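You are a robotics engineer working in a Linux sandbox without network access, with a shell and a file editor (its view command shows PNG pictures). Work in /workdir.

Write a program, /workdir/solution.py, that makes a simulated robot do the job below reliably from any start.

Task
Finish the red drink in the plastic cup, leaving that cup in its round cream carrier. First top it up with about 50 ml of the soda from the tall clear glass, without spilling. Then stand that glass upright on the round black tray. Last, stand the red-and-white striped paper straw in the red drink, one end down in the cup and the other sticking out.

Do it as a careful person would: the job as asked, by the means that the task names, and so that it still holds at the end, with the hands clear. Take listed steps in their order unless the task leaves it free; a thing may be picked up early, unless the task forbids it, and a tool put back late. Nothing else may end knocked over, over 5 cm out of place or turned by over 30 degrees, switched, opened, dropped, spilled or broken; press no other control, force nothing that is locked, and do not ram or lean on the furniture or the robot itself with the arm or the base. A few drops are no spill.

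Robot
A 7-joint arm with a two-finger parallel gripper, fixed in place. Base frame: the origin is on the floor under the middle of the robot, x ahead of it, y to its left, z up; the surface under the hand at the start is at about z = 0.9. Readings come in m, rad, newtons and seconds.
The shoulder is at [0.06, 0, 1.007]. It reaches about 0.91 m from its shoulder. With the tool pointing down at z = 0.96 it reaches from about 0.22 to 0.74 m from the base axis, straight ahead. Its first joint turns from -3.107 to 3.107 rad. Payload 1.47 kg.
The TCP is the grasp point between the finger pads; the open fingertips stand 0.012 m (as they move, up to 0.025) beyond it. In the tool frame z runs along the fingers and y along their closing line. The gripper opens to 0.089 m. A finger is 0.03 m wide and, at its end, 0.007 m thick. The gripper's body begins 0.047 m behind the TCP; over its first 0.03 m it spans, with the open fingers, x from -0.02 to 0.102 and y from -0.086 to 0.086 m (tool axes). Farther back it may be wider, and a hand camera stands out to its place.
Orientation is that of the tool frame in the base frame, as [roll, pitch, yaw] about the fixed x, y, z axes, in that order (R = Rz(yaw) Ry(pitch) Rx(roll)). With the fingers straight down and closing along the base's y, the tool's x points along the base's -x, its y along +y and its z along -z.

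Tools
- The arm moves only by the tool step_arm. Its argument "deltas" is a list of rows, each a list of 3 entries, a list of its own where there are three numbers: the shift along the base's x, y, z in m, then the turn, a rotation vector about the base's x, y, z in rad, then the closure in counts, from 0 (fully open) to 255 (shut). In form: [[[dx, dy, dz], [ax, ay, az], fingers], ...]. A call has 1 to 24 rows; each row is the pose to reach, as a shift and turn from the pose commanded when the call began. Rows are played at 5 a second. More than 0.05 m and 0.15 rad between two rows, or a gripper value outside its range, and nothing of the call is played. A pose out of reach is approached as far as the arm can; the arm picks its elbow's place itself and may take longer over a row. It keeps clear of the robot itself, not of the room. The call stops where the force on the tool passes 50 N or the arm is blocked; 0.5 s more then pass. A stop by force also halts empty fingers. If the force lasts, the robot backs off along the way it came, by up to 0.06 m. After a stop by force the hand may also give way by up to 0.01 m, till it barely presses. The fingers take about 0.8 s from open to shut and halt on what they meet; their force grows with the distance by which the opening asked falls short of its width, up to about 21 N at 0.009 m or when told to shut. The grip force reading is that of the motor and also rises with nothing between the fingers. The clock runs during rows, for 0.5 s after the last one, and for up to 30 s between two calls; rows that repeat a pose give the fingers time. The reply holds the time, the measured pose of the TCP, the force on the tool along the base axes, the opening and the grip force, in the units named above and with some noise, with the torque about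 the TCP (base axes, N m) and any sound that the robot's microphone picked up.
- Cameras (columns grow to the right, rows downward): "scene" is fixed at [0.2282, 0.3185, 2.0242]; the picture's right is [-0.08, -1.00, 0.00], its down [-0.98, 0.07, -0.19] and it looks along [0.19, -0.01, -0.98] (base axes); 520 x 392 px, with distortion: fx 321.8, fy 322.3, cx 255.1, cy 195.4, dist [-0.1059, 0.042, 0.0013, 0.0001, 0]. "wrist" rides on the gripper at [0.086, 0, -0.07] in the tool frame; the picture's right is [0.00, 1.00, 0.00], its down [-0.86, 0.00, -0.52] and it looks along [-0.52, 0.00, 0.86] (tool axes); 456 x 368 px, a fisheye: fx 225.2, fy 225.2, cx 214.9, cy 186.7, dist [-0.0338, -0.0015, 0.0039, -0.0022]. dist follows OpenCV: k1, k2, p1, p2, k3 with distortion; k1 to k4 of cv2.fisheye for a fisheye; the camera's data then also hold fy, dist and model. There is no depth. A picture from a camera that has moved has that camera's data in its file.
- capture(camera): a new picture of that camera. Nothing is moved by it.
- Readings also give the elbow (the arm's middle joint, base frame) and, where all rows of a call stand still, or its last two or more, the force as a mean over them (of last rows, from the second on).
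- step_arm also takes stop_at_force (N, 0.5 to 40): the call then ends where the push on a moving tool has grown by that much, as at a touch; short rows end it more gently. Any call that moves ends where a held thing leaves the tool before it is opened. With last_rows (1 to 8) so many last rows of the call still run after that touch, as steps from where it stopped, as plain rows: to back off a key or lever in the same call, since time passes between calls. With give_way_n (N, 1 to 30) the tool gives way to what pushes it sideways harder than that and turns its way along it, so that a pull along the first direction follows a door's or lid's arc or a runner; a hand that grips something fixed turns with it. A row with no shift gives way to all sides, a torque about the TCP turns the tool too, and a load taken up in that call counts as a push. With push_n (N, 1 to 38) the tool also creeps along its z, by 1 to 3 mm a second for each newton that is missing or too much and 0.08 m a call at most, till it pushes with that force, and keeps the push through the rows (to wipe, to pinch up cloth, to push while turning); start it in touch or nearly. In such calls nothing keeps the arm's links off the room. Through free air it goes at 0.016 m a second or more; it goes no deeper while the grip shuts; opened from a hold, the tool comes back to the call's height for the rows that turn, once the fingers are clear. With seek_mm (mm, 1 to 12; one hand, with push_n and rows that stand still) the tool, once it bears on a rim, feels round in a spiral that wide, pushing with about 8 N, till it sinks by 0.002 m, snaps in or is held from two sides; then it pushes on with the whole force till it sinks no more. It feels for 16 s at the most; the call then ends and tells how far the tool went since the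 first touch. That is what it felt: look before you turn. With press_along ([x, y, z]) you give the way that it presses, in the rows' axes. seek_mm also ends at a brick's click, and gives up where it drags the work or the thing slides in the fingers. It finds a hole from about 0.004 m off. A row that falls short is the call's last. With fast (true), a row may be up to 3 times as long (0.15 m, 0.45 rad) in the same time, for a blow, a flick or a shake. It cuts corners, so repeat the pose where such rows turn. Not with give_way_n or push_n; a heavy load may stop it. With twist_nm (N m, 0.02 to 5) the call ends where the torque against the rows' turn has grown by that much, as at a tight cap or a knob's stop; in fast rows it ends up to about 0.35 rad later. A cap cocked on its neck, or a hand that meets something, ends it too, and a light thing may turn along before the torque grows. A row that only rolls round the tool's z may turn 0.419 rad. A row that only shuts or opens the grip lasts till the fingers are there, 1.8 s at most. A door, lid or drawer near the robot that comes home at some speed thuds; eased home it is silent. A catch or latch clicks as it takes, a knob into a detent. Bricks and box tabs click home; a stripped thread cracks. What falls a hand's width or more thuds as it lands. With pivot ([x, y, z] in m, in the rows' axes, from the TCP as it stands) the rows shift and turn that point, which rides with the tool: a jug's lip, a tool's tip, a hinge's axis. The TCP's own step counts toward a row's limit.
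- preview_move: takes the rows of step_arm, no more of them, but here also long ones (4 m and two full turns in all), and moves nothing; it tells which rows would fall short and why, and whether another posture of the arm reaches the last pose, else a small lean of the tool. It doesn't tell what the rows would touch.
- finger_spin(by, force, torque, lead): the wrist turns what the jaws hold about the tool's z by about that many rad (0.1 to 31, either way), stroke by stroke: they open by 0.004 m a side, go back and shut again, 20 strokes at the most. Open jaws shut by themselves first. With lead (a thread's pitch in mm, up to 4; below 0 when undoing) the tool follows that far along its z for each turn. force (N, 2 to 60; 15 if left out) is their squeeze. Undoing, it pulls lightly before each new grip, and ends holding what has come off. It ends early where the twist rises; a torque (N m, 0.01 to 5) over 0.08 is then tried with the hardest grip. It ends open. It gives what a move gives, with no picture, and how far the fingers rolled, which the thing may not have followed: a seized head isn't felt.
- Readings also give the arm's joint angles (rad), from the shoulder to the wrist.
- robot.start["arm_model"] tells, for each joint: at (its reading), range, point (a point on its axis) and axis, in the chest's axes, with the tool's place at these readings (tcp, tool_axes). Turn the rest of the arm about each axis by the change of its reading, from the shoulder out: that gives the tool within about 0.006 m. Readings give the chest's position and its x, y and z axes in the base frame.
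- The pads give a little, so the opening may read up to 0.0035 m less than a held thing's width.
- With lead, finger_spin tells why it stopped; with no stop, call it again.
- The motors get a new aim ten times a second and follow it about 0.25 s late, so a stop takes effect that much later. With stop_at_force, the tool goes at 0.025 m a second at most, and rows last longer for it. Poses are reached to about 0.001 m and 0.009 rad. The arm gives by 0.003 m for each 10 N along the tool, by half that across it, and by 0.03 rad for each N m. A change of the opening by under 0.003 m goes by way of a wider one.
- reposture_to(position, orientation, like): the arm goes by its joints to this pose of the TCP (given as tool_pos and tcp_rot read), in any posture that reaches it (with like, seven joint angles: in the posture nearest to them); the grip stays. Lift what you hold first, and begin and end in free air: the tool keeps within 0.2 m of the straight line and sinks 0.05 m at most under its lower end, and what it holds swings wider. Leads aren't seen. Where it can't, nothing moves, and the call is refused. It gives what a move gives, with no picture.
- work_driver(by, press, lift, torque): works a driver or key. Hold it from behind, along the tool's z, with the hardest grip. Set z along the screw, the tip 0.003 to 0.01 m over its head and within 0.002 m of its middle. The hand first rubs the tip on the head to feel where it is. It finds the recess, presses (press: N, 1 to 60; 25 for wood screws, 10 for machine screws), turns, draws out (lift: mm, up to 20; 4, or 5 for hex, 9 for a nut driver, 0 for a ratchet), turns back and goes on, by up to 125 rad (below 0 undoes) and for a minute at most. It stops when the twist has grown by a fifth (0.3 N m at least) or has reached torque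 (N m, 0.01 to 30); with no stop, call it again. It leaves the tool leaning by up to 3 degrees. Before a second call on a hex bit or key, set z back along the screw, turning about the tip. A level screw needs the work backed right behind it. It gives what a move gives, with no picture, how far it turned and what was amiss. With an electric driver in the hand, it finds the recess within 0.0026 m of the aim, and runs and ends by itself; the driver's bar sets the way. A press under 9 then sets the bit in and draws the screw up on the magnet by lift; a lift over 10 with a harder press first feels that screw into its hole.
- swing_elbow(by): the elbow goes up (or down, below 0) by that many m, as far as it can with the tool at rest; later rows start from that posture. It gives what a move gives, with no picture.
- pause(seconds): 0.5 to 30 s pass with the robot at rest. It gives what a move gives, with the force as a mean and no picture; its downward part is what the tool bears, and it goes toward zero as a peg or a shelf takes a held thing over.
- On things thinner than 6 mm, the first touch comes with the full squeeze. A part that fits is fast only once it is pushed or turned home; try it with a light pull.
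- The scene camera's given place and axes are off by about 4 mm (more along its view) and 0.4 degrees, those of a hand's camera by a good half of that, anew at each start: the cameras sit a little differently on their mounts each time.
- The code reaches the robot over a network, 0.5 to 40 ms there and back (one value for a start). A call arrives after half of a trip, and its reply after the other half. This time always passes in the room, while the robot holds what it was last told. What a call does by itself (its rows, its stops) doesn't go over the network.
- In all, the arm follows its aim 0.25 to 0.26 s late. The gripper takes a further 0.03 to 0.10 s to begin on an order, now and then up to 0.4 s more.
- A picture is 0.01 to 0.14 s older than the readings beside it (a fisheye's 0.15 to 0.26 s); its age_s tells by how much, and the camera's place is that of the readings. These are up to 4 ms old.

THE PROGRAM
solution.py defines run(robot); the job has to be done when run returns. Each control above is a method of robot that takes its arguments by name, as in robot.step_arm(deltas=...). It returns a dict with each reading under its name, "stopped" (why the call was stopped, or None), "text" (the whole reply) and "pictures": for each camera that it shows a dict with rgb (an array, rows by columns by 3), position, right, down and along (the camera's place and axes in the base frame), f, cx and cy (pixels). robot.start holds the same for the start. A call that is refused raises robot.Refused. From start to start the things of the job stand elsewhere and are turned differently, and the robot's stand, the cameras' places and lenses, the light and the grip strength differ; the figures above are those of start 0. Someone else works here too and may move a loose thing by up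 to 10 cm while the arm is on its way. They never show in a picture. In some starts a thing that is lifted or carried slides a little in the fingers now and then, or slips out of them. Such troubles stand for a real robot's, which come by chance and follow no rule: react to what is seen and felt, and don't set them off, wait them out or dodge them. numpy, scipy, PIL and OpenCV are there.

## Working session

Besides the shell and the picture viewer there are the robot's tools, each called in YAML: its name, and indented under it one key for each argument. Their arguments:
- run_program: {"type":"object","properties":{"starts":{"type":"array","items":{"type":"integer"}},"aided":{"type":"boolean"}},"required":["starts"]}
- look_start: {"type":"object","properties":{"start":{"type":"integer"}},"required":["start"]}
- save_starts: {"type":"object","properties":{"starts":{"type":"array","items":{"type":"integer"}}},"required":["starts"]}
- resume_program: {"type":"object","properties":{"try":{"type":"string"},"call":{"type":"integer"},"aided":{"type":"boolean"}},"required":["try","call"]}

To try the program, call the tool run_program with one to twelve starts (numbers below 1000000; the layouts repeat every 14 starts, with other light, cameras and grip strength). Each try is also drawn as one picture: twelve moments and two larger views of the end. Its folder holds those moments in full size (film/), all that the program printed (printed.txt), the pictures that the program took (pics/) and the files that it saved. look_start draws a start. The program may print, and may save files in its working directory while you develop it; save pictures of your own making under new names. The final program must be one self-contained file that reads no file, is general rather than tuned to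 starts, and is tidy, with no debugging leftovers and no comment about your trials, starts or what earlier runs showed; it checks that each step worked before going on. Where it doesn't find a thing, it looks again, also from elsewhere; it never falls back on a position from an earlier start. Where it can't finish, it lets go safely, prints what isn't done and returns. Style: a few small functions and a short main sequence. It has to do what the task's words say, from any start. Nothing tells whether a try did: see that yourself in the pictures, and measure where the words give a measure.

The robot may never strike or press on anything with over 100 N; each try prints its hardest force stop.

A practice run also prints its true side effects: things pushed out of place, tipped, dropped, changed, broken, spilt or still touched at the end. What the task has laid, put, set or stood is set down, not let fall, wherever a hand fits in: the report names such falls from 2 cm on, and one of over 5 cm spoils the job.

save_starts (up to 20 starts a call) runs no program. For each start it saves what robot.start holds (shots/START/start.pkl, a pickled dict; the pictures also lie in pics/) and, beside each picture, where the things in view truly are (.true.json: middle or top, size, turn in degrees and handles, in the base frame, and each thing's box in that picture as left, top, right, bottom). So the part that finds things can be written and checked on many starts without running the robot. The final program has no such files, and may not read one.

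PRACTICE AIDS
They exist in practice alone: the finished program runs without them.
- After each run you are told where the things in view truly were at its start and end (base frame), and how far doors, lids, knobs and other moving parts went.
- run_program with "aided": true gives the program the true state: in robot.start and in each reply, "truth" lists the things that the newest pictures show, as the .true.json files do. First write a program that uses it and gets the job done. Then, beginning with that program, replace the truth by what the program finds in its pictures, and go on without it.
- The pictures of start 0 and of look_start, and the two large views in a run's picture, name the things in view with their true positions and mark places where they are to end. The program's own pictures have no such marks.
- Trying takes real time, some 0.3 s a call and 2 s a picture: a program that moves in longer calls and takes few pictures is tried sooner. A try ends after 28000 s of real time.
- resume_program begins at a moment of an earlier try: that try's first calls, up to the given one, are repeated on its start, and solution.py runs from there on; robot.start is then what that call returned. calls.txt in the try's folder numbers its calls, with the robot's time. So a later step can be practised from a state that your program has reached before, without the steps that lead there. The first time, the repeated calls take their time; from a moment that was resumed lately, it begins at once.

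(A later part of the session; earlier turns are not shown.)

View /tmp/end32.png

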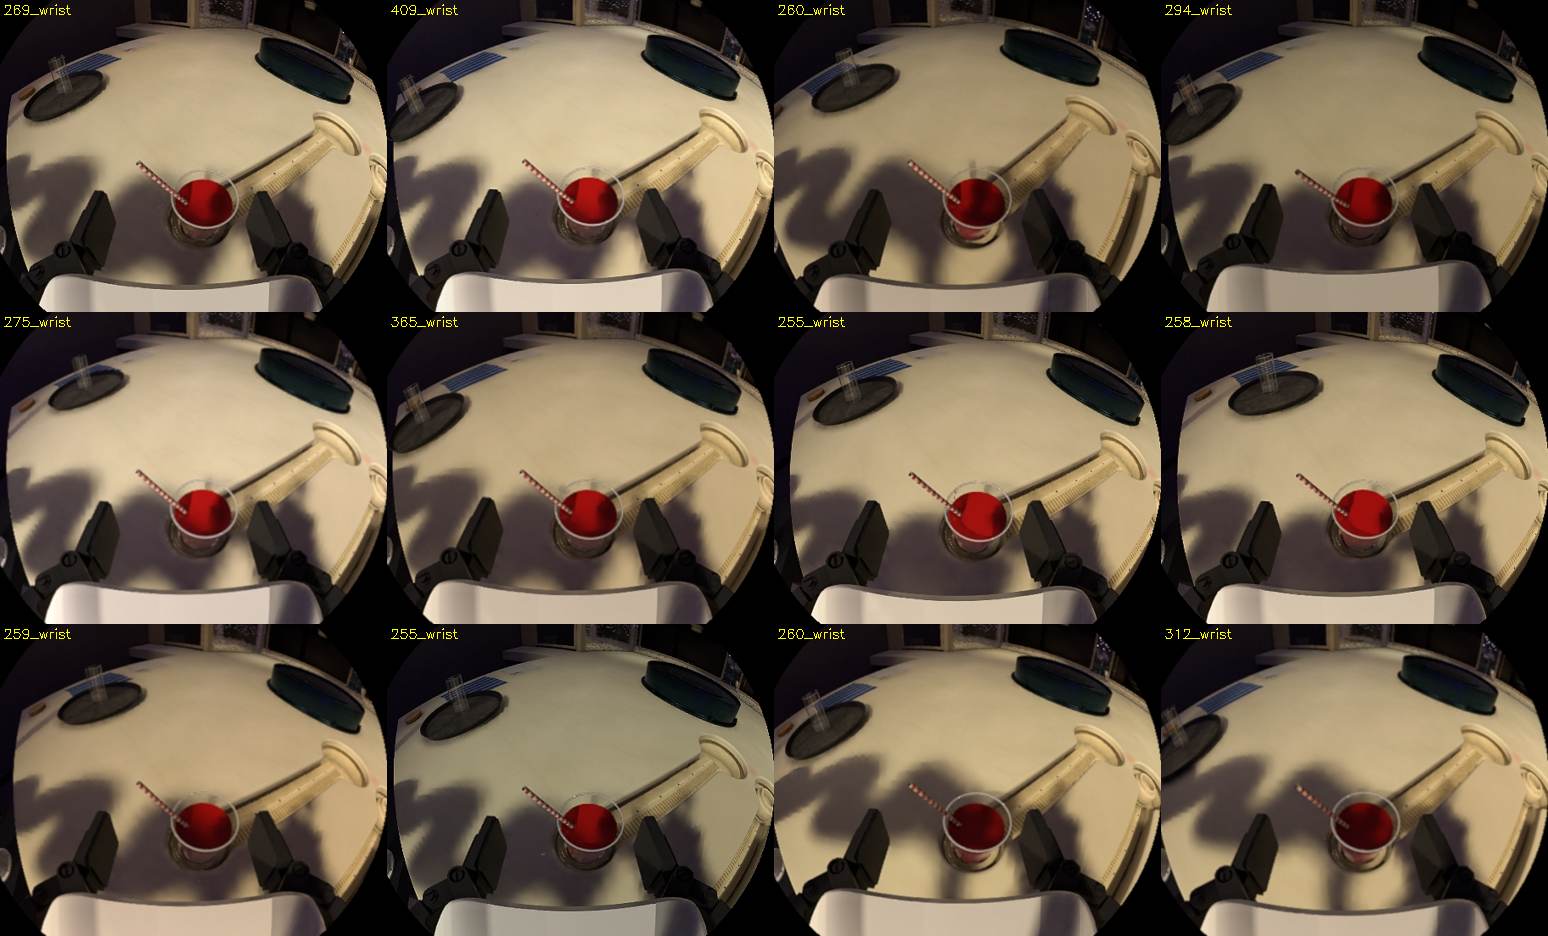

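View /workdir/runs/032_start153/film.png

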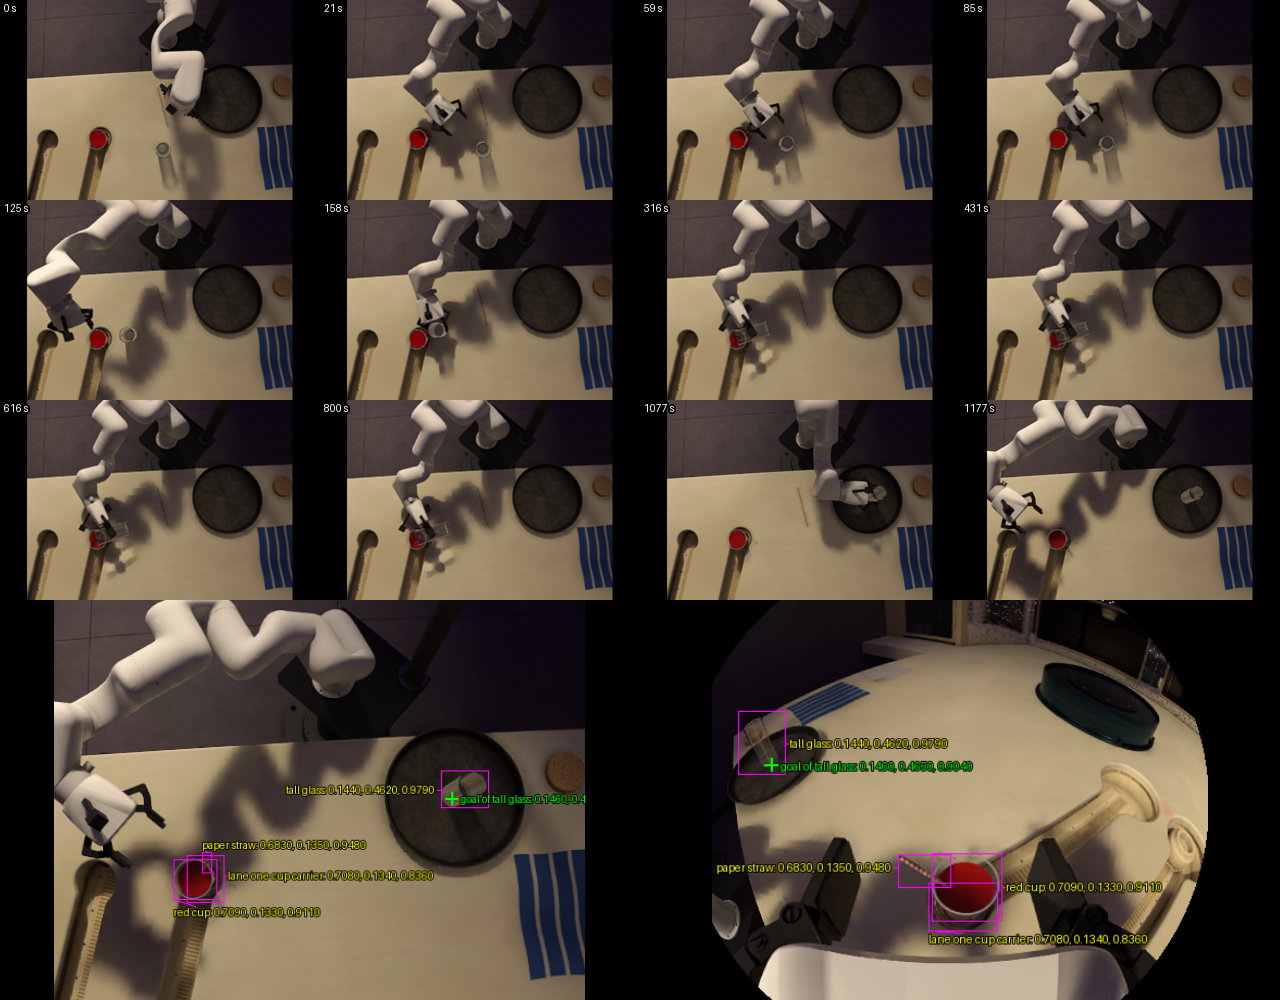

